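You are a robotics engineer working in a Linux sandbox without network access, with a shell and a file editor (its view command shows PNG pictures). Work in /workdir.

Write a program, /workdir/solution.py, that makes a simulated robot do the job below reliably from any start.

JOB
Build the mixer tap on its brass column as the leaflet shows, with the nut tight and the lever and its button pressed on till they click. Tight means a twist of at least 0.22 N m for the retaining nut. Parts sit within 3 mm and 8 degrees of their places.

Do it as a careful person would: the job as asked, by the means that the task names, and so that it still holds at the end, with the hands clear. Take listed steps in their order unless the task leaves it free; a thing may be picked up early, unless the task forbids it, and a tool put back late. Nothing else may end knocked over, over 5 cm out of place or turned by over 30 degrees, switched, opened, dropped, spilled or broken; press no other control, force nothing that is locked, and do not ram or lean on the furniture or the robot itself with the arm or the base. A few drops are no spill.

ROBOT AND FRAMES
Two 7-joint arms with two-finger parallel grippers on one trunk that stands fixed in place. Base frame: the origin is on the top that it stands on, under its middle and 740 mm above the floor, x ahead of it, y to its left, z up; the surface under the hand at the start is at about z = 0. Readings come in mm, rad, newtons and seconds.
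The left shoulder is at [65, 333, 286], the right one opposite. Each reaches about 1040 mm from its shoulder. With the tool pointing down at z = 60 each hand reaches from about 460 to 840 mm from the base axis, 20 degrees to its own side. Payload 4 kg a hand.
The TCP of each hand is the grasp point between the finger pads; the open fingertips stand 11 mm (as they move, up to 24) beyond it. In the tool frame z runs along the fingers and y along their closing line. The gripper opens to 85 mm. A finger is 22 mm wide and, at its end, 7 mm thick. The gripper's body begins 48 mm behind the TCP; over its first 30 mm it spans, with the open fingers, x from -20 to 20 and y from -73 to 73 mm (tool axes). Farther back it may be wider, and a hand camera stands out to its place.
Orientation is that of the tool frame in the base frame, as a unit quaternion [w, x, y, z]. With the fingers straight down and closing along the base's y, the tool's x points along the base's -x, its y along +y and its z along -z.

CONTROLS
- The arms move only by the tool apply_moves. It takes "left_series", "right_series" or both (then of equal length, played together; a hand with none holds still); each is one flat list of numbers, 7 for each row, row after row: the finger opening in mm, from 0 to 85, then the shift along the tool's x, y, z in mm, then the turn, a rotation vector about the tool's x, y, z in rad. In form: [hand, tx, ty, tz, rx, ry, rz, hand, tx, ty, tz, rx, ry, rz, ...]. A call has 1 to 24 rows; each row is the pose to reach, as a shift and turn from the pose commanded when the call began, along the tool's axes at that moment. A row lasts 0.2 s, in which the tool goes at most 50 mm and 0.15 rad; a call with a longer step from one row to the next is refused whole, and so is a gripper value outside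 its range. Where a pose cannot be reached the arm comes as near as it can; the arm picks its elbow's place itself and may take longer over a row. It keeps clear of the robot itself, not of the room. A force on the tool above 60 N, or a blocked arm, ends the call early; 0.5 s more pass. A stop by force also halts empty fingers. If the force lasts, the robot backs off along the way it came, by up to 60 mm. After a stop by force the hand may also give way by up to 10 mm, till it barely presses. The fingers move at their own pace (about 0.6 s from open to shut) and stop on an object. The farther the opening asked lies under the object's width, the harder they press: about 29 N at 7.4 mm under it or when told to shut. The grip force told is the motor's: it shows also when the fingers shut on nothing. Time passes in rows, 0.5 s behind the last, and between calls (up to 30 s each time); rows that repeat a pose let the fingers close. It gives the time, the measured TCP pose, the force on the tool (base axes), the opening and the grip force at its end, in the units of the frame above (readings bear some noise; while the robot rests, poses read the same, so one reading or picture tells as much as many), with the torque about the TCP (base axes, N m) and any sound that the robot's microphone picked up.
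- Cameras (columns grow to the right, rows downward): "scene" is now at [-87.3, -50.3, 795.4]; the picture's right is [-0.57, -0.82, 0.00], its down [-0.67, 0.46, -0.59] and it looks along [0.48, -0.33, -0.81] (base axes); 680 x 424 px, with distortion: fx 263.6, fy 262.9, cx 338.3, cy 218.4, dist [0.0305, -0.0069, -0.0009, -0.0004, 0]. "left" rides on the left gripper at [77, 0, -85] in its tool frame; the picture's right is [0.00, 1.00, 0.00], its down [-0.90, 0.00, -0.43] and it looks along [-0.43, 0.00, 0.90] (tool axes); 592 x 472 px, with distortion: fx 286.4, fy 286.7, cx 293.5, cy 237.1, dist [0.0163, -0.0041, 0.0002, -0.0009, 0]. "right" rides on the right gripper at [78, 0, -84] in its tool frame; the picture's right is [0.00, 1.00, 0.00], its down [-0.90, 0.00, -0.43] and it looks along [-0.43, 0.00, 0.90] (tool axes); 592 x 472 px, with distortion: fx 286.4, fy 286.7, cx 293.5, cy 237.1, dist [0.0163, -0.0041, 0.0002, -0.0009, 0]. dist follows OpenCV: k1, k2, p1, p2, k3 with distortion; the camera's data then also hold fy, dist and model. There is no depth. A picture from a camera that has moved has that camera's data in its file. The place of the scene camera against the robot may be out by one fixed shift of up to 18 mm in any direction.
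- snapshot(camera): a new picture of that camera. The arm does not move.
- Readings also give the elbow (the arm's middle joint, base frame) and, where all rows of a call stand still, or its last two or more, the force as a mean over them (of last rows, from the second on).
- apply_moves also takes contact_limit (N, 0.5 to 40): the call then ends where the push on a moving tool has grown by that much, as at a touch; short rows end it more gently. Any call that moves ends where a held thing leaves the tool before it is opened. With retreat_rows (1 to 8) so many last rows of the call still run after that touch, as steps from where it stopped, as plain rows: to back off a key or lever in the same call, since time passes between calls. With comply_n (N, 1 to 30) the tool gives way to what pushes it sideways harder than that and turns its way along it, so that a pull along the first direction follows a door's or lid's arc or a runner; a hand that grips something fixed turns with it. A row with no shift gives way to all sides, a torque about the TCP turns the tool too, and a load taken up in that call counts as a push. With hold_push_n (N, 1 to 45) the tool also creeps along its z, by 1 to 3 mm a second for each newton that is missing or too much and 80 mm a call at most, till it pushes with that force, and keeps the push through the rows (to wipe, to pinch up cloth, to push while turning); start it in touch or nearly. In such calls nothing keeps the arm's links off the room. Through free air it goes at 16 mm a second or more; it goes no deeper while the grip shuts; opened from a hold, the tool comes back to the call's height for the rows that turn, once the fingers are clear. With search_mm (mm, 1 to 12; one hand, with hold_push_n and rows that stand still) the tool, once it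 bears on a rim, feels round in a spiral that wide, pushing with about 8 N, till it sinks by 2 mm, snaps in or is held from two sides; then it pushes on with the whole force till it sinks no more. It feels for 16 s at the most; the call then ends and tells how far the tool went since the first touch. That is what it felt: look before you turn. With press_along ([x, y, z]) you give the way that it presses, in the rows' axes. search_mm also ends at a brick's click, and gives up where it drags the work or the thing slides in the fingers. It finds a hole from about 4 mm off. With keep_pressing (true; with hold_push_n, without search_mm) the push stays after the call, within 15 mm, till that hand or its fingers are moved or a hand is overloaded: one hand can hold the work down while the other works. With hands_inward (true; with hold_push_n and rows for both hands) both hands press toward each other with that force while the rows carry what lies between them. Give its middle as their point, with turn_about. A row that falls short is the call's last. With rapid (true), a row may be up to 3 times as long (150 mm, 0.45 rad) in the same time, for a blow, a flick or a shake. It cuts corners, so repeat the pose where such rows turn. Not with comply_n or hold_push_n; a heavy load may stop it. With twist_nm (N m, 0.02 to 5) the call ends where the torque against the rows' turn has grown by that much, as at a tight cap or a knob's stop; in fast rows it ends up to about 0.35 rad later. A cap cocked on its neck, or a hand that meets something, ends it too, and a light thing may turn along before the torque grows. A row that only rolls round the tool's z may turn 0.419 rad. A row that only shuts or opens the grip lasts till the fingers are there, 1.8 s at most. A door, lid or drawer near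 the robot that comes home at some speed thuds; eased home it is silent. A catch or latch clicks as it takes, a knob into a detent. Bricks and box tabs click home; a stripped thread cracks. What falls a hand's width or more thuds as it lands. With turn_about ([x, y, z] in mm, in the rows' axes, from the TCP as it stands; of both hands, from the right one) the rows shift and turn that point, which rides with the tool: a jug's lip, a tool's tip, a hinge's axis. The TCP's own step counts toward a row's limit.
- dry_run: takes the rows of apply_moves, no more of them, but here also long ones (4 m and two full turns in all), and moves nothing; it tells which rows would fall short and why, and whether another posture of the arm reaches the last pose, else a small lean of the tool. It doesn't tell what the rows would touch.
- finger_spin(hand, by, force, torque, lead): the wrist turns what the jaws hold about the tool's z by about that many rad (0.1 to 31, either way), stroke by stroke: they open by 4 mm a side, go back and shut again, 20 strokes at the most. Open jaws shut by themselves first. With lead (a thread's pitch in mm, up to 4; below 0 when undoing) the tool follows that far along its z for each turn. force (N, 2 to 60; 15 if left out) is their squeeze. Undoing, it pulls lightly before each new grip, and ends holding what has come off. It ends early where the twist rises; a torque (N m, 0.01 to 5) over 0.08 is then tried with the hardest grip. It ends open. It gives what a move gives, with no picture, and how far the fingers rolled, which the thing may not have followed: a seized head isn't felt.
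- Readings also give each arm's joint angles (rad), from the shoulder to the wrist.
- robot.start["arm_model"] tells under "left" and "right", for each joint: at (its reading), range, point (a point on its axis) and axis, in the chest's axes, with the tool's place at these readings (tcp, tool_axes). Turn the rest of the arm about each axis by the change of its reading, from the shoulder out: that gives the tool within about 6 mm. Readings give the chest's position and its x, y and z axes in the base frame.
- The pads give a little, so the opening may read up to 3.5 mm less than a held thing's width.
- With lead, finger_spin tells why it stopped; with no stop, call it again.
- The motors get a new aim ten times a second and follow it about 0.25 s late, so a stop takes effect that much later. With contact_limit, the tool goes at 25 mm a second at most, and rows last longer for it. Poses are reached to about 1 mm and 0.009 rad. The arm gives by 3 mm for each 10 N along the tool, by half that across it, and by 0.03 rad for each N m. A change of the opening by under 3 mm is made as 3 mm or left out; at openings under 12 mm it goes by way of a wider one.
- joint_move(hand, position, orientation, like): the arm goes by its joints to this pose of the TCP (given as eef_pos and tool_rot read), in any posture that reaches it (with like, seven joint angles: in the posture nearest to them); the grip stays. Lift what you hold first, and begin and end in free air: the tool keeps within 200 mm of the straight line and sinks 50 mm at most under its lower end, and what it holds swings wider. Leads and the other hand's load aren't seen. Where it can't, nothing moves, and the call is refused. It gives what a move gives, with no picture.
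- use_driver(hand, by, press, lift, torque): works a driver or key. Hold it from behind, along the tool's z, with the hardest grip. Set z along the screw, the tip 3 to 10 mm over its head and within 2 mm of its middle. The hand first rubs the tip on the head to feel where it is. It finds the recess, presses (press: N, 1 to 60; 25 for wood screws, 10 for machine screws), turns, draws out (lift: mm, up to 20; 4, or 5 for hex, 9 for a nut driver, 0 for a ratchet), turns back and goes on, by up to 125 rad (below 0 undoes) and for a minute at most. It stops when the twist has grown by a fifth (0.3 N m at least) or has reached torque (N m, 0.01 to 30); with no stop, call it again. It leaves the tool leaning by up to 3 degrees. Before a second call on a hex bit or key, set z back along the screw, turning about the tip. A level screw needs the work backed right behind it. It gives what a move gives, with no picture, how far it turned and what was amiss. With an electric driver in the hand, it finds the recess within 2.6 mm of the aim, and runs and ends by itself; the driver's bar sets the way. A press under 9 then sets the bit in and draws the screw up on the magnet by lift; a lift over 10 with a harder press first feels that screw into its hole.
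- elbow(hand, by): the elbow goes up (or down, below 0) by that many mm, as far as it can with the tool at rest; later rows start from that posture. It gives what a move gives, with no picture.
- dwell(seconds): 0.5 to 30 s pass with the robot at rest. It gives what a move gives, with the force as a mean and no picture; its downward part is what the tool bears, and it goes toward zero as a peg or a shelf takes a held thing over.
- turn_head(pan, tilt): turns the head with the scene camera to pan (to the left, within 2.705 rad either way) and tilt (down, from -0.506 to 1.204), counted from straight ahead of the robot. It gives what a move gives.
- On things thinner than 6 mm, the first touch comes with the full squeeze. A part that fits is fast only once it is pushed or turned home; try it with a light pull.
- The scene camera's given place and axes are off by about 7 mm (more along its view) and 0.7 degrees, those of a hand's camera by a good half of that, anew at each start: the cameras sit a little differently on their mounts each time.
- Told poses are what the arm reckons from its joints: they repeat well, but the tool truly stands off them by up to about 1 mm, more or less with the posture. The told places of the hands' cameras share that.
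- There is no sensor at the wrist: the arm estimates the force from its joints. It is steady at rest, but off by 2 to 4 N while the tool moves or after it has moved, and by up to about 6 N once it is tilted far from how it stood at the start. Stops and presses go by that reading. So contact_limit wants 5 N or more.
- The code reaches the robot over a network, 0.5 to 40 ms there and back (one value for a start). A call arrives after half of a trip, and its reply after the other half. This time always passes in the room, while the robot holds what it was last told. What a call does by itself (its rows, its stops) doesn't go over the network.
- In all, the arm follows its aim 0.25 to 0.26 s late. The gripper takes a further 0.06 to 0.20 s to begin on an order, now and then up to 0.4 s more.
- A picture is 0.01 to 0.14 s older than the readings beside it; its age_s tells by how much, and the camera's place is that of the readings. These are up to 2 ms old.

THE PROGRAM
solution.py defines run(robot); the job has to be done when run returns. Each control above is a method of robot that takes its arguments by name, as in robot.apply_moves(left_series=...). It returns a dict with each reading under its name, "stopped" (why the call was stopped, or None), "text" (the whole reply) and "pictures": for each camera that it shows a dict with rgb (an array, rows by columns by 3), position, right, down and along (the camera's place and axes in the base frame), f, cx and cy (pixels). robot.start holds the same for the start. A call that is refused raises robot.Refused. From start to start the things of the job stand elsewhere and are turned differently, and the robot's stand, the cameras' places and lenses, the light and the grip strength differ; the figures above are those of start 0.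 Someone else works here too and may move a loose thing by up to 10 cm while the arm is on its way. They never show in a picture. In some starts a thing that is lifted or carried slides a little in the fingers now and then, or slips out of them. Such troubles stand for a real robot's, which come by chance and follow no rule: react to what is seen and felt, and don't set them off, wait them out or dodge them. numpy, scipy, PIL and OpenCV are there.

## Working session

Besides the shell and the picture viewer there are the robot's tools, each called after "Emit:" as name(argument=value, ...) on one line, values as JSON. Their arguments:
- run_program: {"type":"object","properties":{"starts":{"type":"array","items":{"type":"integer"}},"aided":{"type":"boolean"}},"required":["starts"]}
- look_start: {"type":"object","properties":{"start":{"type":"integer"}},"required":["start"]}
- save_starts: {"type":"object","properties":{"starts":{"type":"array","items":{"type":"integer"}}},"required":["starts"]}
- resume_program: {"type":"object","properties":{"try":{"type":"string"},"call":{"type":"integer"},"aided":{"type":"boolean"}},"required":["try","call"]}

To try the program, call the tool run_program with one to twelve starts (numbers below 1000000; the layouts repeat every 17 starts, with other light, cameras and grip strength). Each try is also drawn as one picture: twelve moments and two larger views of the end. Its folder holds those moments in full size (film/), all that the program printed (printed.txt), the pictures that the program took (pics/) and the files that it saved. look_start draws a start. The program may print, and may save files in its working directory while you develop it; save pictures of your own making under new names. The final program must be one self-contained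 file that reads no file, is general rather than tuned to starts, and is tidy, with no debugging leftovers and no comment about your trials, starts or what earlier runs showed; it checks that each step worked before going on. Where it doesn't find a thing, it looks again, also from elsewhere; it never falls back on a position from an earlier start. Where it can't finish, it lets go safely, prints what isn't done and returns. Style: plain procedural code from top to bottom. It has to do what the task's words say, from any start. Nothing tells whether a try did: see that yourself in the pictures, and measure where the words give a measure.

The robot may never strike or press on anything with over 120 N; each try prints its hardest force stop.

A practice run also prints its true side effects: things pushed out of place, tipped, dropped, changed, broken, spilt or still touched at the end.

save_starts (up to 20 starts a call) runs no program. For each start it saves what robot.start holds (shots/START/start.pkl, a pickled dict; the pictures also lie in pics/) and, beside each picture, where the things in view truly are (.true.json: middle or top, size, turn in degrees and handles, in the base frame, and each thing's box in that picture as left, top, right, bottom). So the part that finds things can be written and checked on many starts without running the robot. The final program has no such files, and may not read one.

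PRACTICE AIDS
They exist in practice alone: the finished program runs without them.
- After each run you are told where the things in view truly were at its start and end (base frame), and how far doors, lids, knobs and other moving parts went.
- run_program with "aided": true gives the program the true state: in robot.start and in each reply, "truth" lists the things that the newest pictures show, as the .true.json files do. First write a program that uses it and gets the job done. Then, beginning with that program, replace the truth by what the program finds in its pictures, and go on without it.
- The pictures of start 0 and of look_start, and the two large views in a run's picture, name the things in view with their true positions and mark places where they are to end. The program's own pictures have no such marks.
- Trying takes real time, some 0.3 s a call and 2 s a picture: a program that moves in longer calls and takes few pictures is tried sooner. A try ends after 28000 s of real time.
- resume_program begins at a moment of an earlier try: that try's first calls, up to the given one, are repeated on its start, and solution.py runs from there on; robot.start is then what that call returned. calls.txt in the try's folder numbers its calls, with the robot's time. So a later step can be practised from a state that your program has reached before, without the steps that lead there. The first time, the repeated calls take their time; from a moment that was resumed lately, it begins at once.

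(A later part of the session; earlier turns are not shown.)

Emit:
run_program(starts=[205,206,208,210,214,216], aided=true)

```text
start 205: the program ran to its end; ended at 471 s after 300 calls; force stops 0; side effects: none; picture: runs/036_start205/film.png
truly, at the start (base frame, mm): foot ring middle [173.0, 206.0, 6.0], turned -77.0 degrees; glide ring middle [183.0, 355.0, 4.0], turned 84.0 degrees; swivel spout middle [163.0, 144.0, 28.0], turned 63.0 degrees; glide ring middle [373.0, -121.0, 4.0], turned -27.0 degrees; mixer cartridge middle [255.0, -192.0, 35.0], turned 142.0 degrees; limiter ring middle [-25.0, 363.0, 5.0], turned -24.0 degrees; cover dome middle [137.0, 20.0, 22.0], turned -13.0 degrees; retaining nut middle [258.0, 2.0, 15.0], turned 153.0 degrees; tap lever middle [215.0, -97.0, 17.0], turned -110.0 degrees; cover button middle [393.0, 4.0, 8.0], turned 38.0 degrees; leaflet middle [562.0, 103.0, 133.0], turned -92.0 degrees; spout rest middle [345.0, 387.0, 23.0], turned 0.0 degrees
truly, at the end (base frame, mm): foot ring middle [173.0, 206.0, 6.0], turned -77.0 degrees; glide ring middle [183.0, 355.0, 4.0], turned 84.0 degrees; swivel spout middle [86.0, 91.0, 20.0], turned 23.0 degrees; glide ring middle [320.0, -67.0, 4.0], turned -31.0 degrees; mixer cartridge middle [177.0, -201.0, 16.0], turned -70.0 degrees; limiter ring middle [35.0, 414.0, 5.0], turned -20.0 degrees; cover dome middle [93.0, -51.0, 22.0], turned -15.0 degrees; retaining nut middle [195.0, 43.0, 15.0], turned 156.0 degrees; tap lever middle [184.0, -17.0, 17.0], turned -108.0 degrees; cover button middle [286.0, -98.0, 8.0], turned -58.0 degrees; spout rest middle [345.0, 387.0, 23.0], turned 0.0 degrees; leaflet middle [562.0, 103.0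, 133.0], turned -92.0 degrees

start 206: the program ran to its end; ended at 540 s after 332 calls; force stops 0; side effects: none; picture: runs/036_start206/film.png
truly, at the start (base frame, mm): foot ring middle [175.0, -144.0, 6.0], turned 112.0 degrees; glide ring middle [150.0, 23.0, 4.0], turned -18.0 degrees; swivel spout middle [308.0, 196.0, 28.0], turned 128.0 degrees; mixer cartridge middle [263.0, -313.0, 35.0], turned -83.0 degrees; limiter ring middle [472.0, 109.0, 5.0], turned 159.0 degrees; cover dome middle [429.0, -305.0, 22.0], turned -177.0 degrees; retaining nut middle [342.0, -320.0, 15.0], turned 29.0 degrees; tap lever middle [451.0, -425.0, 17.0], turned -47.0 degrees; cover button middle [248.0, -480.0, 8.0], turned -28.0 degrees; leaflet middle [624.0, -113.0, 133.0], turned -90.0 degrees
truly, at the end (base frame, mm): foot ring middle [175.0, -144.0, 6.0], turned 112.0 degrees; glide ring middle [150.0, 23.0, 4.0], turned -18.0 degrees; swivel spout middle [308.0, 196.0, 28.0], turned 128.0 degrees; glide ring middle [175.0, -368.0, 4.0], turned -88.0 degrees; mixer cartridge middle [158.0, -141.0, 26.0], turned -89.0 degrees; limiter ring middle [438.0, 81.0, 5.0], turned 156.0 degrees; cover dome middle [381.0, -272.0, 22.0], turned 175.0 degrees; retaining nut middle [271.0, -332.0, 15.0], turned 22.0 degrees; tap lever middle [375.0, -384.0, 17.0], turned -31.0 degrees; cover button middle [180.0, -495.0, 8.0], turned -18.0 degrees; filter cartridge middle [285.0, 435.0, 48.0], turned 25.0 degrees; filter cartridge middle [355.0, 505.0, 48.0], turned 50.0 degrees; spout rest middle [315.0, 172.0, 23.0], turned 3.0 degrees; filter cartridge middle [255.0, 525.0, 48.0], turned 0.0 degrees; filter housing middle [395.0, 697.0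, 93.0], turned -90.0 degrees; stained cartridge middle [395.0, 697.0, 82.0], turned -10.0 degrees

start 208: the program ran to its end; ended at 558 s after 365 calls; force stops 0; side effects: none; picture: runs/036_start208/film.png
truly, at the start (base frame, mm): foot ring middle [224.0, -218.0, 6.0], turned 0.0 degrees; glide ring middle [203.0, 57.0, 4.0], turned 95.0 degrees; swivel spout middle [331.0, 266.0, 36.0], turned -109.0 degrees; glide ring middle [506.0, -309.0, 4.0], turned -163.0 degrees; mixer cartridge middle [205.0, -80.0, 35.0], turned 62.0 degrees; limiter ring middle [163.0, 129.0, 5.0], turned -20.0 degrees; cover dome middle [311.0, -169.0, 22.0], turned 91.0 degrees; retaining nut middle [269.0, -332.0, 15.0], turned 142.0 degrees; tap lever middle [447.0, -195.0, 17.0], turned 2.0 degrees; cover button middle [373.0, -264.0, 8.0], turned -27.0 degrees; leaflet middle [611.0, -11.0, 133.0], turned -87.0 degrees; spout rest middle [400.0, 224.0, 23.0], turned -4.0 degrees
truly, at the end (base frame, mm): foot ring middle [224.0, -218.0, 6.0], turned 0.0 degrees; glide ring middle [203.0, 56.0, 4.0], turned 95.0 degrees; swivel spout middle [315.0, 249.0, 27.0], turned 171.0 degrees; glide ring middle [462.0, -272.0, 4.0], turned -159.0 degrees; mixer cartridge middle [99.0, 66.0, 19.0], turned 60.0 degrees; limiter ring middle [174.0, 73.0, 10.0], turned 127.0 degrees; cover dome middle [264.0, -108.0, 22.0], turned 88.0 degrees; retaining nut middle [281.0, -293.0, 26.0], turned 77.0 degrees; tap lever middle [317.0, -207.0, 17.0], turned 4.0 degrees; cover button middle [314.0, -206.0, 8.0], turned 119.0 degrees; spout rest middle [400.0, 224.0, 23.0], turned -4.0 degrees; filter cartridge middle [285.0, 535.0, 48.0], turned 25.0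 degrees; filter cartridge middle [355.0, 605.0, 48.0], turned 50.0 degrees; filter cartridge middle [255.0, 625.0, 48.0], turned 0.0 degrees

start 210: the program ran to its end; ended at 726 s after 451 calls; force stops 0; side effects: mixer button on the floor; picture: runs/036_start210/film.png
truly, at the start (base frame, mm): foot ring middle [298.0, 232.0, 6.0], turned -6.0 degrees; glide ring middle [23.0, 167.0, 4.0], turned 68.0 degrees; swivel spout middle [218.0, 446.0, 29.0], turned 125.0 degrees; glide ring middle [439.0, -122.0, 4.0], turned 8.0 degrees; mixer cartridge middle [261.0, 150.0, 35.0], turned 81.0 degrees; cover dome middle [108.0, -34.0, 22.0], turned -108.0 degrees; retaining nut middle [341.0, -205.0, 15.0], turned 106.0 degrees; tap lever middle [168.0, -236.0, 17.0], turned -100.0 degrees; cover button middle [313.0, -60.0, 8.0], turned -159.0 degrees; leaflet middle [578.0, 173.0, 133.0], turned -87.0 degrees; spout rest middle [395.0, 337.0, 23.0], turned 0.0 degrees; filter cartridge middle [285.0, 635.0, 48.0], turned 25.0 degrees; filter cartridge middle [355.0, 705.0, 48.0], turned 50.0 degrees
truly, at the end (base frame, mm): foot ring middle [298.0, 232.0, 6.0], turned -6.0 degrees; glide ring middle [23.0, 167.0, 4.0], turned 68.0 degrees; swivel spout middle [239.0, 361.0, 20.0], turned 85.0 degrees; glide ring middle [391.0, -87.0, 4.0], turned 5.0 degrees; mixer cartridge middle [249.0, 12.0, 17.0], turned 68.0 degrees; limiter ring middle [134.0, 414.0, 5.0], turned -94.0 degrees; cover dome middle [156.0, 21.0, 22.0], turned -103.0 degrees; retaining nut middle [333.0, -168.0, 15.0], turned 102.0 degrees; tap lever middle [237.0, -19.0, 17.0], turned -123.0 degrees; spout rest middle [395.0, 337.0, 23.0], turned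 0.0 degrees; leaflet middle [578.0, 173.0, 133.0], turned -87.0 degrees; filter cartridge middle [285.0, 635.0, 48.0], turned 25.0 degrees

start 214: the program ran to its end; ended at 415 s after 256 calls; force stops 0; side effects: none; picture: runs/036_start214/film.png
truly, at the start (base frame, mm): foot ring middle [210.0, -388.0, 6.0], turned -130.0 degrees; glide ring middle [157.0, -184.0, 4.0], turned -52.0 degrees; swivel spout middle [400.0, -158.0, 28.0], turned 88.0 degrees; glide ring middle [158.0, -485.0, 4.0], turned 27.0 degrees; mixer cartridge middle [472.0, -503.0, 35.0], turned 106.0 degrees; limiter ring middle [196.0, -100.0, 5.0], turned 160.0 degrees; cover dome middle [336.0, -617.0, 22.0], turned 172.0 degrees; retaining nut middle [193.0, -729.0, 15.0], turned 97.0 degrees; tap lever middle [162.0, -565.0, 17.0], turned -88.0 degrees; cover button middle [346.0, -548.0, 8.0], turned 175.0 degrees; spout rest middle [411.0, -152.0, 23.0], turned -8.0 degrees
truly, at the end (base frame, mm): foot ring middle [210.0, -388.0, 6.0], turned -130.0 degrees; glide ring middle [157.0, -184.0, 4.0], turned -52.0 degrees; swivel spout middle [385.0, -169.0, 24.0], turned 129.0 degrees; glide ring middle [159.0, -486.0, 4.0], turned 27.0 degrees; mixer cartridge middle [423.0, -603.0, 16.0], turned -22.0 degrees; limiter ring middle [155.0, -185.0, 5.0], turned 52.0 degrees; cover dome middle [277.0, -554.0, 22.0], turned 175.0 degrees; retaining nut middle [252.0, -754.0, 15.0], turned -36.0 degrees; tap lever middle [165.0, -481.0, 31.0], turned -88.0 degrees; cover button middle [238.0, -473.0, 8.0], turned 149.0 degrees; filter housing middle [395.0, 447.0, 93.0], turned -90.0 degrees; stained cartridge middle [395.0, 447.0, 82.0],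 turned -10.0 degrees; filter cartridge middle [355.0, 255.0, 48.0], turned 50.0 degrees; filter cartridge middle [255.0, 275.0, 48.0], turned 0.0 degrees; filter cartridge middle [285.0, 185.0, 48.0], turned 25.0 degrees; filter base middle [395.0, 515.0, 85.0], turned -90.0 degrees

start 216: the program ran to its end; ended at 527 s after 336 calls; force stops 0; side effects: none; picture: runs/036_start216/film.png
truly, at the start (base frame, mm): foot ring middle [256.0, 257.0, 6.0], turned -140.0 degrees; glide ring middle [215.0, 409.0, 4.0], turned 38.0 degrees; swivel spout middle [237.0, 33.0, 28.0], turned -51.0 degrees; glide ring middle [176.0, -172.0, 4.0], turned 1.0 degrees; mixer cartridge middle [423.0, -273.0, 35.0], turned -109.0 degrees; limiter ring middle [145.0, 199.0, 5.0], turned 63.0 degrees; cover dome middle [378.0, -183.0, 22.0], turned 155.0 degrees; retaining nut middle [309.0, -475.0, 15.0], turned -6.0 degrees; tap lever middle [315.0, -301.0, 17.0], turned 29.0 degrees; cover button middle [142.0, -256.0, 8.0], turned -163.0 degrees; leaflet middle [608.0, -64.0, 133.0], turned -88.0 degrees; spout rest middle [395.0, 238.0, 23.0], turned 0.0 degrees
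truly, at the end (base frame, mm): foot ring middle [256.0, 257.0, 6.0], turned -140.0 degrees; glide ring middle [215.0, 409.0, 4.0], turned 38.0 degrees; swivel spout middle [230.0, -44.0, 22.0], turned 24.0 degrees; glide ring middle [192.0, -99.0, 4.0], turned 5.0 degrees; mixer cartridge middle [277.0, -92.0, 35.0], turned -153.0 degrees; limiter ring middle [157.0, 136.0, 5.0], turned 72.0 degrees; cover dome middle [337.0, -151.0, 22.0], turned 151.0 degrees; retaining nut middle [295.0, -420.0, 15.0], turned 0.0 degrees; tap lever middle [291.0, -250.0, 17.0], turned 25.0 degrees; cover button middle [185.0, -193.0, 8.0], turned -100.0 degrees; spout rest middle [395.0, 238.0, 23.0], turned 0.0 degrees; filter cartridge middle [285.0, 535.0, 48.0], turned 25.0 degrees; filter cartridge middle [355.0, 605.0, 48.0], turned 50.0 degrees; filter cartridge middle [255.0, 625.0, 48.0], turned 0.0 degrees
```

```bash
cd /workdir; grep -hE "DROP|TROUBLE" runs/036_*/log.txt | sed 's/array//' | sort -k2,2 -s | cut -c1-110; echo; grep -hE "left the tool" -A2 runs/0[23]*/log.txt | grep -E "SLID" | cut -c1-100
```

```text
DROP button 2 (([-109., -101.,    8.]), 180, [0.0, 15.0])
DROP button 2 (([-74., -10.,   8.]), 180, [0.0, 15.0])
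DROP button 1 (([-57.,  55.,  10.]), 145, [-3.0, 24.0])
DROP button 2 (([-126.,  144.,    9.]), 90, [-3.0, 21.0])
DROP button 1 (([-108.,   75.,    8.]), 180, [0.0, 15.0])
DROP button 2 (([33., 66., 11.]), 143, [-3.0, 24.0])
DROP cartridge 2 (([-76.,  -8.,  16.]), 90, [-10.0, 42.0])
DROP cartridge 1 (([-31.,  61.,  35.]), 0, [0.0, 70.0])
DROP cartridge 1 (([-44.,  35.,  35.]), 0, [0.0, 70.0])
DROP cartridge 2 (([-87.,  75.,  26.]), 70, [-6.0, 59.0])
DROP cartridge 2 (([-105.,  146.,   19.]), 90, [-1.0, 40.0])
DROP cartridge 2 (([-48., -57.,  35.]), 0, [0.0, 70.0])
DROP cartridge 1 (([-35., -44.,  35.]), 0, [0.0, 70.0])
DROP cartridge 2 (([ 73., -49.,  16.]), 90, [-10.0, 42.0])
DROP cartridge 1 (([ -47., -100.,   16.]), 90, [-10.0, 42.0])
DROP cartridge 1 (([-45.,  42.,  35.]), 0, [0.0, 70.0])
DROP cartridge 2 (([-61.,  51.,  35.]), 0, [0.0, 70.0])
DROP cartridge 2 (([-47.,  89.,  35.]), 0, [0.0, 70.0])
TROUBLE dome the fingers did not close on the dome as they should
DROP dome 1 (([-49.,  33.,  22.]), 0, [0.0, 43.0])
DROP dome 2 (([-48.,  61.,  22.]), 0, [0.0, 43.0])
DROP dome 2 (([45., 62., 22.]), 0, [0.0, 43.0])
DROP dome 2 (([-59.,  63.,  22.]), 0, [0.0, 43.0])
DROP dome 1 (([-43.,  32.,  22.]), 0, [0.0, 43.0])
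DROP glide ring 2 (([-54.,  55.,   4.]), 0, [0.0, 8.0])
DROP glide ring 2 (([ 8., 85.,  4.]), 0, [0.0, 8.0])
DROP glide ring 1 (([-45.,  38.,   4.]), 0, [0.0, 8.0])
DROP glide ring 1 (([-47.,  36.,   4.]), 0, [0.0, 8.0])
TROUBLE glide ring that ring is not the glide ring
DROP glide ring 1 (([-4., 61.,  4.]), 0, [0.0, 8.0])
DROP lever 2 (([-66.,  93.,  17.]), 0, [0.0, 34.0])
DROP lever 2 (([-103.,   17.,   17.]), 0, [0.0, 34.0])
DROP lever 2 (([-129.,  -49.,   17.]), 0, [0.0, 34.0])
DROP lever 1 (([ 12., 217.,  17.]), 0, [0.0, 34.0])
DROP lever 2 (([-34.,  84.,  31.]), 15, [0.0, 62.0])
DROP lever 1 (([-13.,  24.,  17.]), 0, [0.0, 34.0])
DROP limiter ring 1 (([61., -2.,  5.]), 0, [0.0, 9.0])
DROP limiter ring 1 (([-34., -29.,   5.]), 0, [0.0, 9.0])
DROP limiter ring 1 (([ 12., -56.,  10.]), 159, [-2.0, 22.0])
TROUBLE limiter ring the limiter ring was not found
DROP limiter ring 1 (([-41., -85.,   5.]), 180, [0.0, 9.0])
DROP limiter ring 1 (([ 11., -62.,   5.]), 0, [0.0, 9.0])
DROP nut 2 (([-65.,  47.,  15.]), 0, [0.0, 30.0])
TROUBLE nut the fingers did not close on the nut as they should
DROP nut 2 (([ 3., 74., 26.]), 90, [-7.0, 59.0])
DROP nut 1 (([-8., 37., 15.]), 0, [0.0, 30.0])
DROP nut 1 (([ 59., -27.,  15.]), 180, [0.0, 30.0])
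DROP nut 1 (([-15.,  57.,  15.]), 0, [0.0, 30.0])
DROP spout 2 (([-22., -81.,  20.]), 90, [-16.0, 56.0])
TROUBLE spout a finger met something beside the spout
DROP spout 1 (([-90.,   7.,  27.]), 90, [-16.0, 70.0])
DROP spout 1 (([ 53., -21.,  20.]), 90, [-16.0, 56.0])
DROP spout 1 (([ 64., -27.,  24.]), 90, [-5.0, 54.0])
DROP spout 1 (([ -55., -118.,   22.]), 90, [-10.0, 55.0])

  SLID 199 apply_moves [ 12.8  66.  112.9] tilt 0 z [0.0, 70.0] w 0.0
  SLID 96 apply_moves [ 22.2 -35.9 105.6] tilt 0 z [0.0, 12.0] w 3.5
  SLID 226 apply_moves [  0.8  77.9 112.3] tilt 0 z [0.0, 70.0] w 0.0
  SLID 243 apply_moves [ 14.9  51.1 113.3] tilt 0 z [0.0, 70.0] w 0.0
  SLID 314 apply_moves [ 26.4  67.7 133.9] tilt 0 z [0.0, 44.0] w 0.0
  SLID 335 apply_moves [ 2.8  0.5 22.3] tilt 0 z [0.0, 43.0] w 0.0
  SLID 220 apply_moves [ 13.8 -56.3 110.4] tilt 13 z [-34.0, 90.0] w 0.0
```

```bash
cd /workdir; ls; wc -l src/*.py; cat mk.sh lg.sh
```

```text
cal.pkl
dev.py
ed.py
lg.sh
lib0.py
main0.py
mk.sh
mont.py
pics
runs
shots
show.py
solution.py
src
src_bak_0945
start0
t_cal.py
t_cal2.py
t_cart.sh
t_close.py
t_col.py
t_colr.py
t_det.py
t_detr.py
t_e.py
t_fit2.py
t_foot.py
t_foot2.py
t_geo.py
t_geo2.py
t_geo3.py
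t_geo4.py
t_hold.py
t_hub.py
t_kin.py
t_leads.py
t_lk.py
t_map.py
t_over.py
t_pix.py
t_pl.py
t_pl2.py
t_pl3.py
t_plan.py
t_reg.py
t_ring.py
t_shadow.py
t_side.py
t_side2.py
t_sight.py
t_slip.py
t_sp.py
t_sp2.py
t_spot.py
t_survey.py
t_tr.py
t_yaw.py
t_yw.py
t_z.py
v
    72 src/a_head.py
    61 src/b_arm.py
   121 src/c_move.py
   120 src/d_cam.py
   132 src/e_fit.py
    53 src/f_plate.py
    92 src/g_parts.py
   138 src/h_room.py
   299 src/i_find.py
   114 src/j_grasp.py
   164 src/k_handle.py
   240 src/l_build.py
    70 src/m_start.py
    25 src/t1.py
    88 src/t2.py
    98 src/t3.py
    96 src/t3lib.py
   111 src/t4.py
    77 src/y1.py
    77 src/y2.py
    99 src/y3.py
    74 src/z_dev.py
    67 src/z_lib.py
  2488 total
#!/bin/bash
# usage: mk.sh main [layout]
cd /workdir
cat src/[a-s]_*.py src/$1.py > solution.py
if [ -n "$2" ]; then python3 - <<P
import pickle,glob
R=sorted(glob.glob('/workdir/runs/00[89]_*/data.pkl'),key=lambda f:int(f.split('start')[1].split('/')[0]))
t=pickle.load(open(R[$2],'rb'))['truth']
s=open('solution.py').read().replace('__TRUE__',repr(t)); open('solution.py','w').write(s)
P
fi
python3 -c "import ast;ast.parse(open('/workdir/solution.py').read())"
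#!/bin/bash
# lg.sh RUN : short log of all starts of a run
for f in /workdir/runs/$1*/log.txt; do echo "#### $f"; grep -vE "T hold|T lying|hover|shut|footness|STOP.*it sank|^plate|^cal |HEARD.*snap|touch|pressed|untwist|lowered (True|False) -?[01]\.| spin None|feel " $f | awk '/^ inspect/ && !/\[\]/ {next} /^ plan/ {if ($4+0<9) next} {print}' | cut -c1-140 | sed 's/the twist at the wrist rose to the torque asked for/T/; s/stopped in row . (.* hand): //' | awk '/^==/{h=$0; next} {if(h){print h; h=""} print}'; done
```

```bash
cd /workdir; cat src/a_head.py src/b_arm.py src/c_move.py src/d_cam.py
```

```text
"""Builds the mixer tap on its brass column. Lengths are in mm, angles in rad, forces in N."""
from functools import lru_cache
from itertools import islice, product

import cv2
import numpy as np
from scipy.spatial.transform import Rotation

HANDS = ("left", "right")
UP = np.array([0.0, 0.0, 1.0])
WRIST = 309.5                   # from the wrist's middle to the TCP
UPPER_ARM, FOREARM = 420.8, 314.3

state = {}                      # the robot, its last reply and all that has been found out


class Trouble(Exception):
    """A step did not work out."""


class View(dict):
    """A picture and its camera's data; it is hashable so that what is worked out from it can be kept for a while."""
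    __hash__ = object.__hash__


# ---------------------------------------------------------------- geometry

def turn(rotvec):
    return Rotation.from_rotvec(np.asarray(rotvec, float)).as_matrix()


def rotvec(matrix):
    return Rotation.from_matrix(matrix).as_rotvec()


def unit(vector):
    return np.asarray(vector, float) / np.linalg.norm(vector)


def wrap(angle):
    return (angle + np.pi) % (2 * np.pi) - np.pi


def heading(angle):
    return np.array([np.cos(angle), np.sin(angle), 0.0])


def bearing(vector):
    return float(np.arctan2(vector[1], vector[0]))


def compose(outer, inner):
    """A pose (position and axes) given within another one."""
    return outer[0] + outer[1] @ inner[0], outer[1] @ inner[1]


def inverse(frame):
    return -frame[1].T @ frame[0], frame[1].T


def raised(frame, height):
    return frame[0] + height * UP, frame[1]


def backed(tool, distance):
    return tool[0] - distance * tool[1][:, 2], tool[1]


def down(yaw, lean=0.0):
    """Tool axes with the fingers down and the camera toward yaw; lean tips the wrist toward the camera."""
    return turn(yaw * UP) @ turn([0, lean, 0]) @ np.diag([1.0, -1.0, -1.0])


# ---------------------------------------------------------------- the arms

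def pose(hand):
    w, x, y, z = state["reply"][hand + "_tool_rot"]
    return np.array(state["reply"][hand + "_eef_pos"], float), Rotation.from_quat([x, y, z, w]).as_matrix()


def joints(hand):
    return np.array(state["reply"][hand + "_joint angles"], float)


def shoulder(hand):
    base = state["model"][hand]["point"][0]
    return np.array([base[0], base[1], 0.0]) + state["chest"]


def fingertip(opening):
    """How far the fingertips stand beyond the TCP."""
    return float(np.interp(opening, [0, 25, 45, 65, 85], [24.1, 23.9, 21.7, 17.6, 10.8]))


def forward(hand, angles):
    """Tool position and axes, and the joints' points and axes, for seven joint angles."""
    model = state["model"][hand]
    steps = Rotation.from_rotvec(np.array(model["axis"]) * (angles - model["at"])[:, None]).as_matrix()
    axes, shift, points, directions = np.eye(3), state["chest"], [], []
    for point, axis, step in zip(np.array(model["point"]), np.array(model["axis"]), steps):
        points.append(axes @ point + shift)
        directions.append(axes @ axis)
        axes = axes @ step
        shift = points[-1] - axes @ point
    tool = axes @ np.array(model["tool_axes"]).T
    return axes @ model["tcp"] + shift, tool, np.array(points), np.array(directions)


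def posture(hand, position, axes):
    """Joint angles with the elbow straight above the line from shoulder to wrist, or None if out of reach."""
    reach = position - WRIST * axes[:, 2] - shoulder(hand)
    span = np.linalg.norm(reach)
    if not 252 < span < 715:
        return None
    side = 1 if hand == "right" else -1
    bend = np.arccos((span ** 2 - UPPER_ARM ** 2 - FOREARM ** 2) / (2 * UPPER_ARM * FOREARM))
    raised = np.arccos(reach[2] / span) - np.arcsin(FOREARM * np.sin(bend) / span)
    roll = wrap(bearing(axes[:, 0]) - bearing(reach))
    angles = np.array([side * bearing(reach), raised, 0, bend, 0, np.pi - raised - bend, side * roll])
    free = [0, 1, 3, 4, 5, 6]
    for _ in range(25):
        tcp, tool, points, directions = forward(hand, angles)
        error = np.concatenate([(position - tcp) / 300, rotvec(axes @ tool.T)])
        if np.linalg.norm(error) < 2e-3:
            angles = wrap(angles)
            limits = np.array(state["model"][hand]["range"])
            inside = (angles > limits[:, 0] + 0.03) & (angles < limits[:, 1] - 0.03)
            return angles if inside.all() else None
        slope = np.vstack([np.cross(directions, tcp - points).T / 300, directions.T])[:, free]
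        step = np.linalg.solve(slope.T @ slope + 1e-4 * np.eye(6), slope.T @ error)
        angles[free] += step / max(1.0, np.abs(step).max() / 0.5)
    return None


def call(name, **arguments):
    """Uses one control of the robot and keeps its reply."""
    try:
        reply = getattr(state["robot"], name)(**arguments)
    except state["robot"].Refused as refusal:
        raise Trouble("%s was refused: %s" % (name, refusal))
    if "t" in reply:
        state["reply"] = reply
    if "snap" in str(reply.get("heard")):
        state["clicks"] += 1
    trace(name, reply) #DBG
    return reply


def series(hand, start, poses, opening):
    position, axes = start
    rows, twist = [], np.zeros(3)
    for row_position, row_axes in poses:
        short = rotvec(axes.T @ row_axes)
        long = short - 2 * np.pi * short / max(np.linalg.norm(short), 1e-9)
        twist = long if np.linalg.norm(long - twist) < np.linalg.norm(short - twist) else short
        rows.append([opening, *(axes.T @ (row_position - position)), *twist])
    return {hand + "_series": [float(number) for row in rows for number in row]}


def follow(hand, poses, opening=None, **options):
    """Plays a list of tool poses, in as many calls as it takes. Returns why it was stopped, or None."""
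    if opening is not None:
        state["opening"][hand] = opening
    start = pose(hand)
    for first in range(0, len(poses), 20):
        chunk = poses[first:first + 20]
        reply = call("apply_moves", **series(hand, start, chunk, state["opening"][hand]), **options)
        if reply["stopped"]:
            return reply["stopped"]
        start = chunk[-1]
    return None


def line(start, end, step=35.0):
    twist = rotvec(start[1].T @ end[1])
    count = int(np.ceil(max(np.linalg.norm(end[0] - start[0]) / step, np.linalg.norm(twist) / 0.13, 1)))
    return [(start[0] + (end[0] - start[0]) * part, start[1] @ turn(twist * part))
            for part in np.arange(1, count + 1) / count]


def move(hand, position, axes=None, opening=None, step=35.0, **options):
    """Moves the tool along a straight line."""
    start = pose(hand)
    end = (np.asarray(position, float), start[1] if axes is None else axes)
    return follow(hand, line(start, end, step), opening, **options)


def settle(hand, position, axes):
    """Asks for a pose until the arm has truly come to it."""
    for _ in range(3):
        here, tool = pose(hand)
        if np.linalg.norm(here - position) < 0.4 and np.linalg.norm(rotvec(axes @ tool.T)) < 0.006:
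            return
        stop = follow(hand, line((here, tool), (position, axes), 10) + [(position, axes)])
        if stop:
            raise Trouble("the %s arm was stopped: %s" % (hand, stop))


def set_opening(hand, opening):
    follow(hand, [pose(hand)] * 3, opening)
    return state["reply"][hand + "_width"]


def reposture(hand, position, axes):
    """Goes to a pose by the joints, ending with the elbow up."""
    x, y, z, w = Rotation.from_matrix(axes).as_quat()
    angles = posture(hand, position, axes)
    if angles is None:
        raise Trouble("the %s arm cannot reach %s" % (hand, np.round(position)))
    call("joint_move", hand=hand, position=position.tolist(), orientation=[w, x, y, z], like=angles.tolist())


def polar(hand, position, axes):
    """A pose as wrist place (from the shoulder), roll against the arm's plane, and the remaining lean."""
    reach = position - WRIST * axes[:, 2] - shoulder(hand)
    lean = np.cross(-UP, axes[:, 2])
    lean = lean * np.arccos(np.clip(-axes[2, 2], -1, 1)) / max(np.linalg.norm(lean), 1e-9)
    yaw = bearing((turn(-lean) @ axes)[:, 0])
    return reach, wrap(yaw - bearing(reach)), turn(-yaw * UP) @ lean


def swing(hand, start, end):
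    """Poses from start to end that keep the wrist off the shoulder and the last joint off its stop."""
    (reach0, roll0, lean0), (reach1, roll1, lean1) = polar(hand, *start), polar(hand, *end)
    if np.linalg.norm(start[0] - pose(hand)[0]) < 400 and abs(roll0) > 2.2:
        told = joints(hand)[6] * (1 if hand == "right" else -1)
        roll0 = told + wrap(roll0 - told) if abs(told) > 1.6 else roll0
    radius0, radius1 = np.hypot(*reach0[:2]), np.hypot(*reach1[:2])
    dense = []
    for part in np.linspace(0, 1, 300):
        azimuth = bearing(reach0) + part * (bearing(reach1) - bearing(reach0))
        chord = reach0 + part * (reach1 - reach0)
        radius = max(chord @ heading(azimuth), min(radius0 + part * (radius1 - radius0), 300))
        yaw = azimuth + roll0 + part * (roll1 - roll0)
        axes = turn(yaw * UP) @ turn(lean0 + part * (lean1 - lean0)) @ down(0)
        dense.append((shoulder(hand) + radius * heading(azimuth) + chord[2] * UP + WRIST * axes[:, 2], axes))
    poses, last = [], dense[0]
    for here in dense[1:-1]:
        if np.linalg.norm(here[0] - last[0]) > 32 or np.linalg.norm(rotvec(last[1].T @ here[1])) > 0.115:
            poses.append(here)
            last = here
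    return poses + [end]


def in_reach(hand, poses):
    """Asks the robot whether the arm can follow these poses from where it is."""
    picks = np.unique(np.linspace(0, len(poses) - 1, 24).round().astype(int))
    try:
        reply = call("dry_run", **series(hand, pose(hand), [poses[i] for i in picks], state["opening"][hand]))
    except Trouble as refusal:
        dbg('REFUSED',str(refusal)[:100]) #DBG
        return False
    if "fall short" in reply["text"]: dbg(reply['text'][:200]) #DBG
    return "fall short" not in reply["text"]

# ---------------------------------------------------------------- cameras

CAMERA_PLACE, CAMERA_TILT = np.array([77.0, 0.0, -84.6]), 0.445     # of a hand's camera, in the tool frame


def as_view(camera, picture):
    """A picture with all that is needed to measure in it."""
    view = View(camera=camera, rgb=np.asarray(picture["rgb"]), dist=np.array(picture["dist"], float),
                told=(np.array(picture["position"], float),
                      np.column_stack([picture["right"], picture["down"], picture["along"]])),
                lens=np.array([[picture["f"], 0, picture["cx"]], [0, picture["fy"], picture["cy"]], [0, 0, 1.0]]))
    if camera in HANDS:
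        view["tool"], view["width"] = pose(camera), state["reply"][camera + "_width"]
    note(view) #DBG
    return view


def look(camera):
    return as_view(camera, call("snapshot", camera=camera)["pictures"][camera])


def camera_pose(view, mount=None):
    """The told place and axes of the camera, corrected by how it sits on its mount."""
    mount = state["mount"][view["camera"]] if mount is None else mount
    position, axes = view["told"]
    return position - state["offset"][view["camera"]] + axes @ mount[:3], axes @ turn(mount[3:])


def told_offset(views):
    """The steady shift between the told places of a hand's camera and the told poses of its tool."""
    slope = np.vstack([np.hstack([np.eye(3), view["told"][1]]) for view in views] + [0.02 * np.eye(6)])
    shifts = [view["told"][0] - view["tool"][0] - view["tool"][1] @ CAMERA_PLACE for view in views] + [np.zeros(6)]
    return np.linalg.lstsq(slope, np.concatenate(shifts), rcond=None)[0][:3]


def project(view, points, mount=None):
    position, axes = camera_pose(view, mount)
    local = (np.asarray(points, float) - position) @ axes
    depth = np.maximum(local[..., 2], 1e-3)
    x, y = np.clip(local[..., 0] / depth, -2, 2), np.clip(local[..., 1] / depth, -2, 2)
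    k1, k2, p1, p2 = view["dist"][:4]
    r2 = x * x + y * y
    gain = 1 + k1 * r2 + k2 * r2 * r2
    u = x * gain + 2 * p1 * x * y + p2 * (r2 + 2 * x * x)
    v = y * gain + 2 * p2 * x * y + p1 * (r2 + 2 * y * y)
    lens = view["lens"]
    return np.stack([lens[0, 0] * u + lens[0, 2], lens[1, 1] * v + lens[1, 2]], axis=-1)


def on_plane(view, pixels, height):
    """Where the rays through these pixels meet a level plane."""
    position, axes = camera_pose(view)
    flat = cv2.undistortPoints(np.array(pixels, float).reshape(-1, 1, 2), view["lens"], view["dist"])[:, 0]
    rays = np.column_stack([flat, np.ones(len(flat))]) @ axes.T
    return position + rays * ((height - position[2]) / np.minimum(rays[:, 2], -1e-3))[:, None]


def sample(image, pixels):
    """The image's values between its pixels; zero outside it."""
    shape = pixels.shape[:-1]
    flat = pixels.reshape(-1, 2).astype(np.float32)
    padded = np.concatenate([flat, np.zeros((-len(flat) % 512, 2), np.float32)]).reshape(-1, 512, 2)
    values = cv2.remap(image, padded, None, cv2.INTER_LINEAR)
    return values.reshape((-1,) + image.shape[2:])[:len(flat)].reshape(shape + image.shape[2:])


def in_sight(view, points):
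    """Which points lie inside the picture and are not behind the hand's own fingers."""
    position, axes = camera_pose(view)
    pixels = project(view, points)
    rows, columns = view["rgb"].shape[:2]
    u, v = pixels[..., 0], pixels[..., 1]
    inside = (u > 2) & (u < columns - 3) & (v > 2) & (v < rows - 3) & ((points - position) @ axes[:, 2] > 20)
    if view["camera"] in HANDS:
        tcp, tool = view["tool"]
        eye, local = (position - tcp) @ tool, (points - tcp) @ tool
        gap, tip = view["width"] / 2, fingertip(view["width"])
        for x in (12, 0, -12):
            part = (eye[0] - x) / np.maximum(eye[0] - local[..., 0], 1e-3)
            aside, depth = np.abs(eye[1] + part * (local[..., 1] - eye[1])), eye[2] + part * (local[..., 2] - eye[2])
            finger = (aside > gap - 1.5) & (depth < tip + 2) & ((aside < gap + 11) | (depth < tip - 16))
            inside &= ~((part < 1) & (finger | (depth < -30)))
    return inside


def ground(x_range, y_range, pitch, height):
    xs, ys = np.meshgrid(np.arange(*x_range, pitch), np.arange(*y_range, pitch), indexing="ij")
    return np.stack([xs, ys, np.full(xs.shape, float(height))], axis=-1)


def bench_colour(view, logs):
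    """The commonest green on the bench in this view or, if it shows too little, in the camera's last one."""
    points = ground((-60, 560), (-1200, 800), 5, 0).reshape(-1, 3)
    seen = sample(cv2.blur(logs, (3, 3)), project(view, points[in_sight(view, points)]))
    red, blue = seen[:, 1], seen[:, 2]
    seen = seen[(red + blue < -0.16) & (red > -0.5) & (red < 0.15) & (blue > -0.6) & (blue < 0.05)]
    if len(seen) > 400:
        counts, reds, blues = np.histogram2d(seen[:, 1], seen[:, 2], 65, [[-0.5, 0.15], [-0.6, 0.05]])
        i, j = np.unravel_index(cv2.GaussianBlur(counts, (0, 0), 2).argmax(), counts.shape)
        state["bench"][view["camera"]] = np.median(seen[np.hypot(seen[:, 1] - reds[i], seen[:, 2] - blues[j]) < 0.06], axis=0)
    return state["bench"].get(view["camera"], np.float32([4.7, -0.17, -0.23]))


@lru_cache(2)
def colours(view):
    """Per pixel: brightness, redness and blueness, as logarithms against the green of the bench."""
    logs = np.log(cv2.GaussianBlur(view["rgb"].astype(np.float32), (0, 0), 0.7) + 6)
    logs = np.dstack([logs.mean(axis=2), logs[..., 0] - logs[..., 1], logs[..., 2] - logs[..., 1]])
    if "bench" not in view:
        view["bench"] = bench_colour(view, logs)
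    return logs - view["bench"]


def peaks(score, spacing, least):
    """Indices of the local maxima above a least value, the best first."""
    tops = cv2.dilate(score, np.ones((2 * spacing + 1,) * 2, np.uint8))
    found = np.argwhere((score >= tops) & (score > least))
    return [tuple(index) for index in found[np.argsort(-score[tuple(found.T)])]]
```

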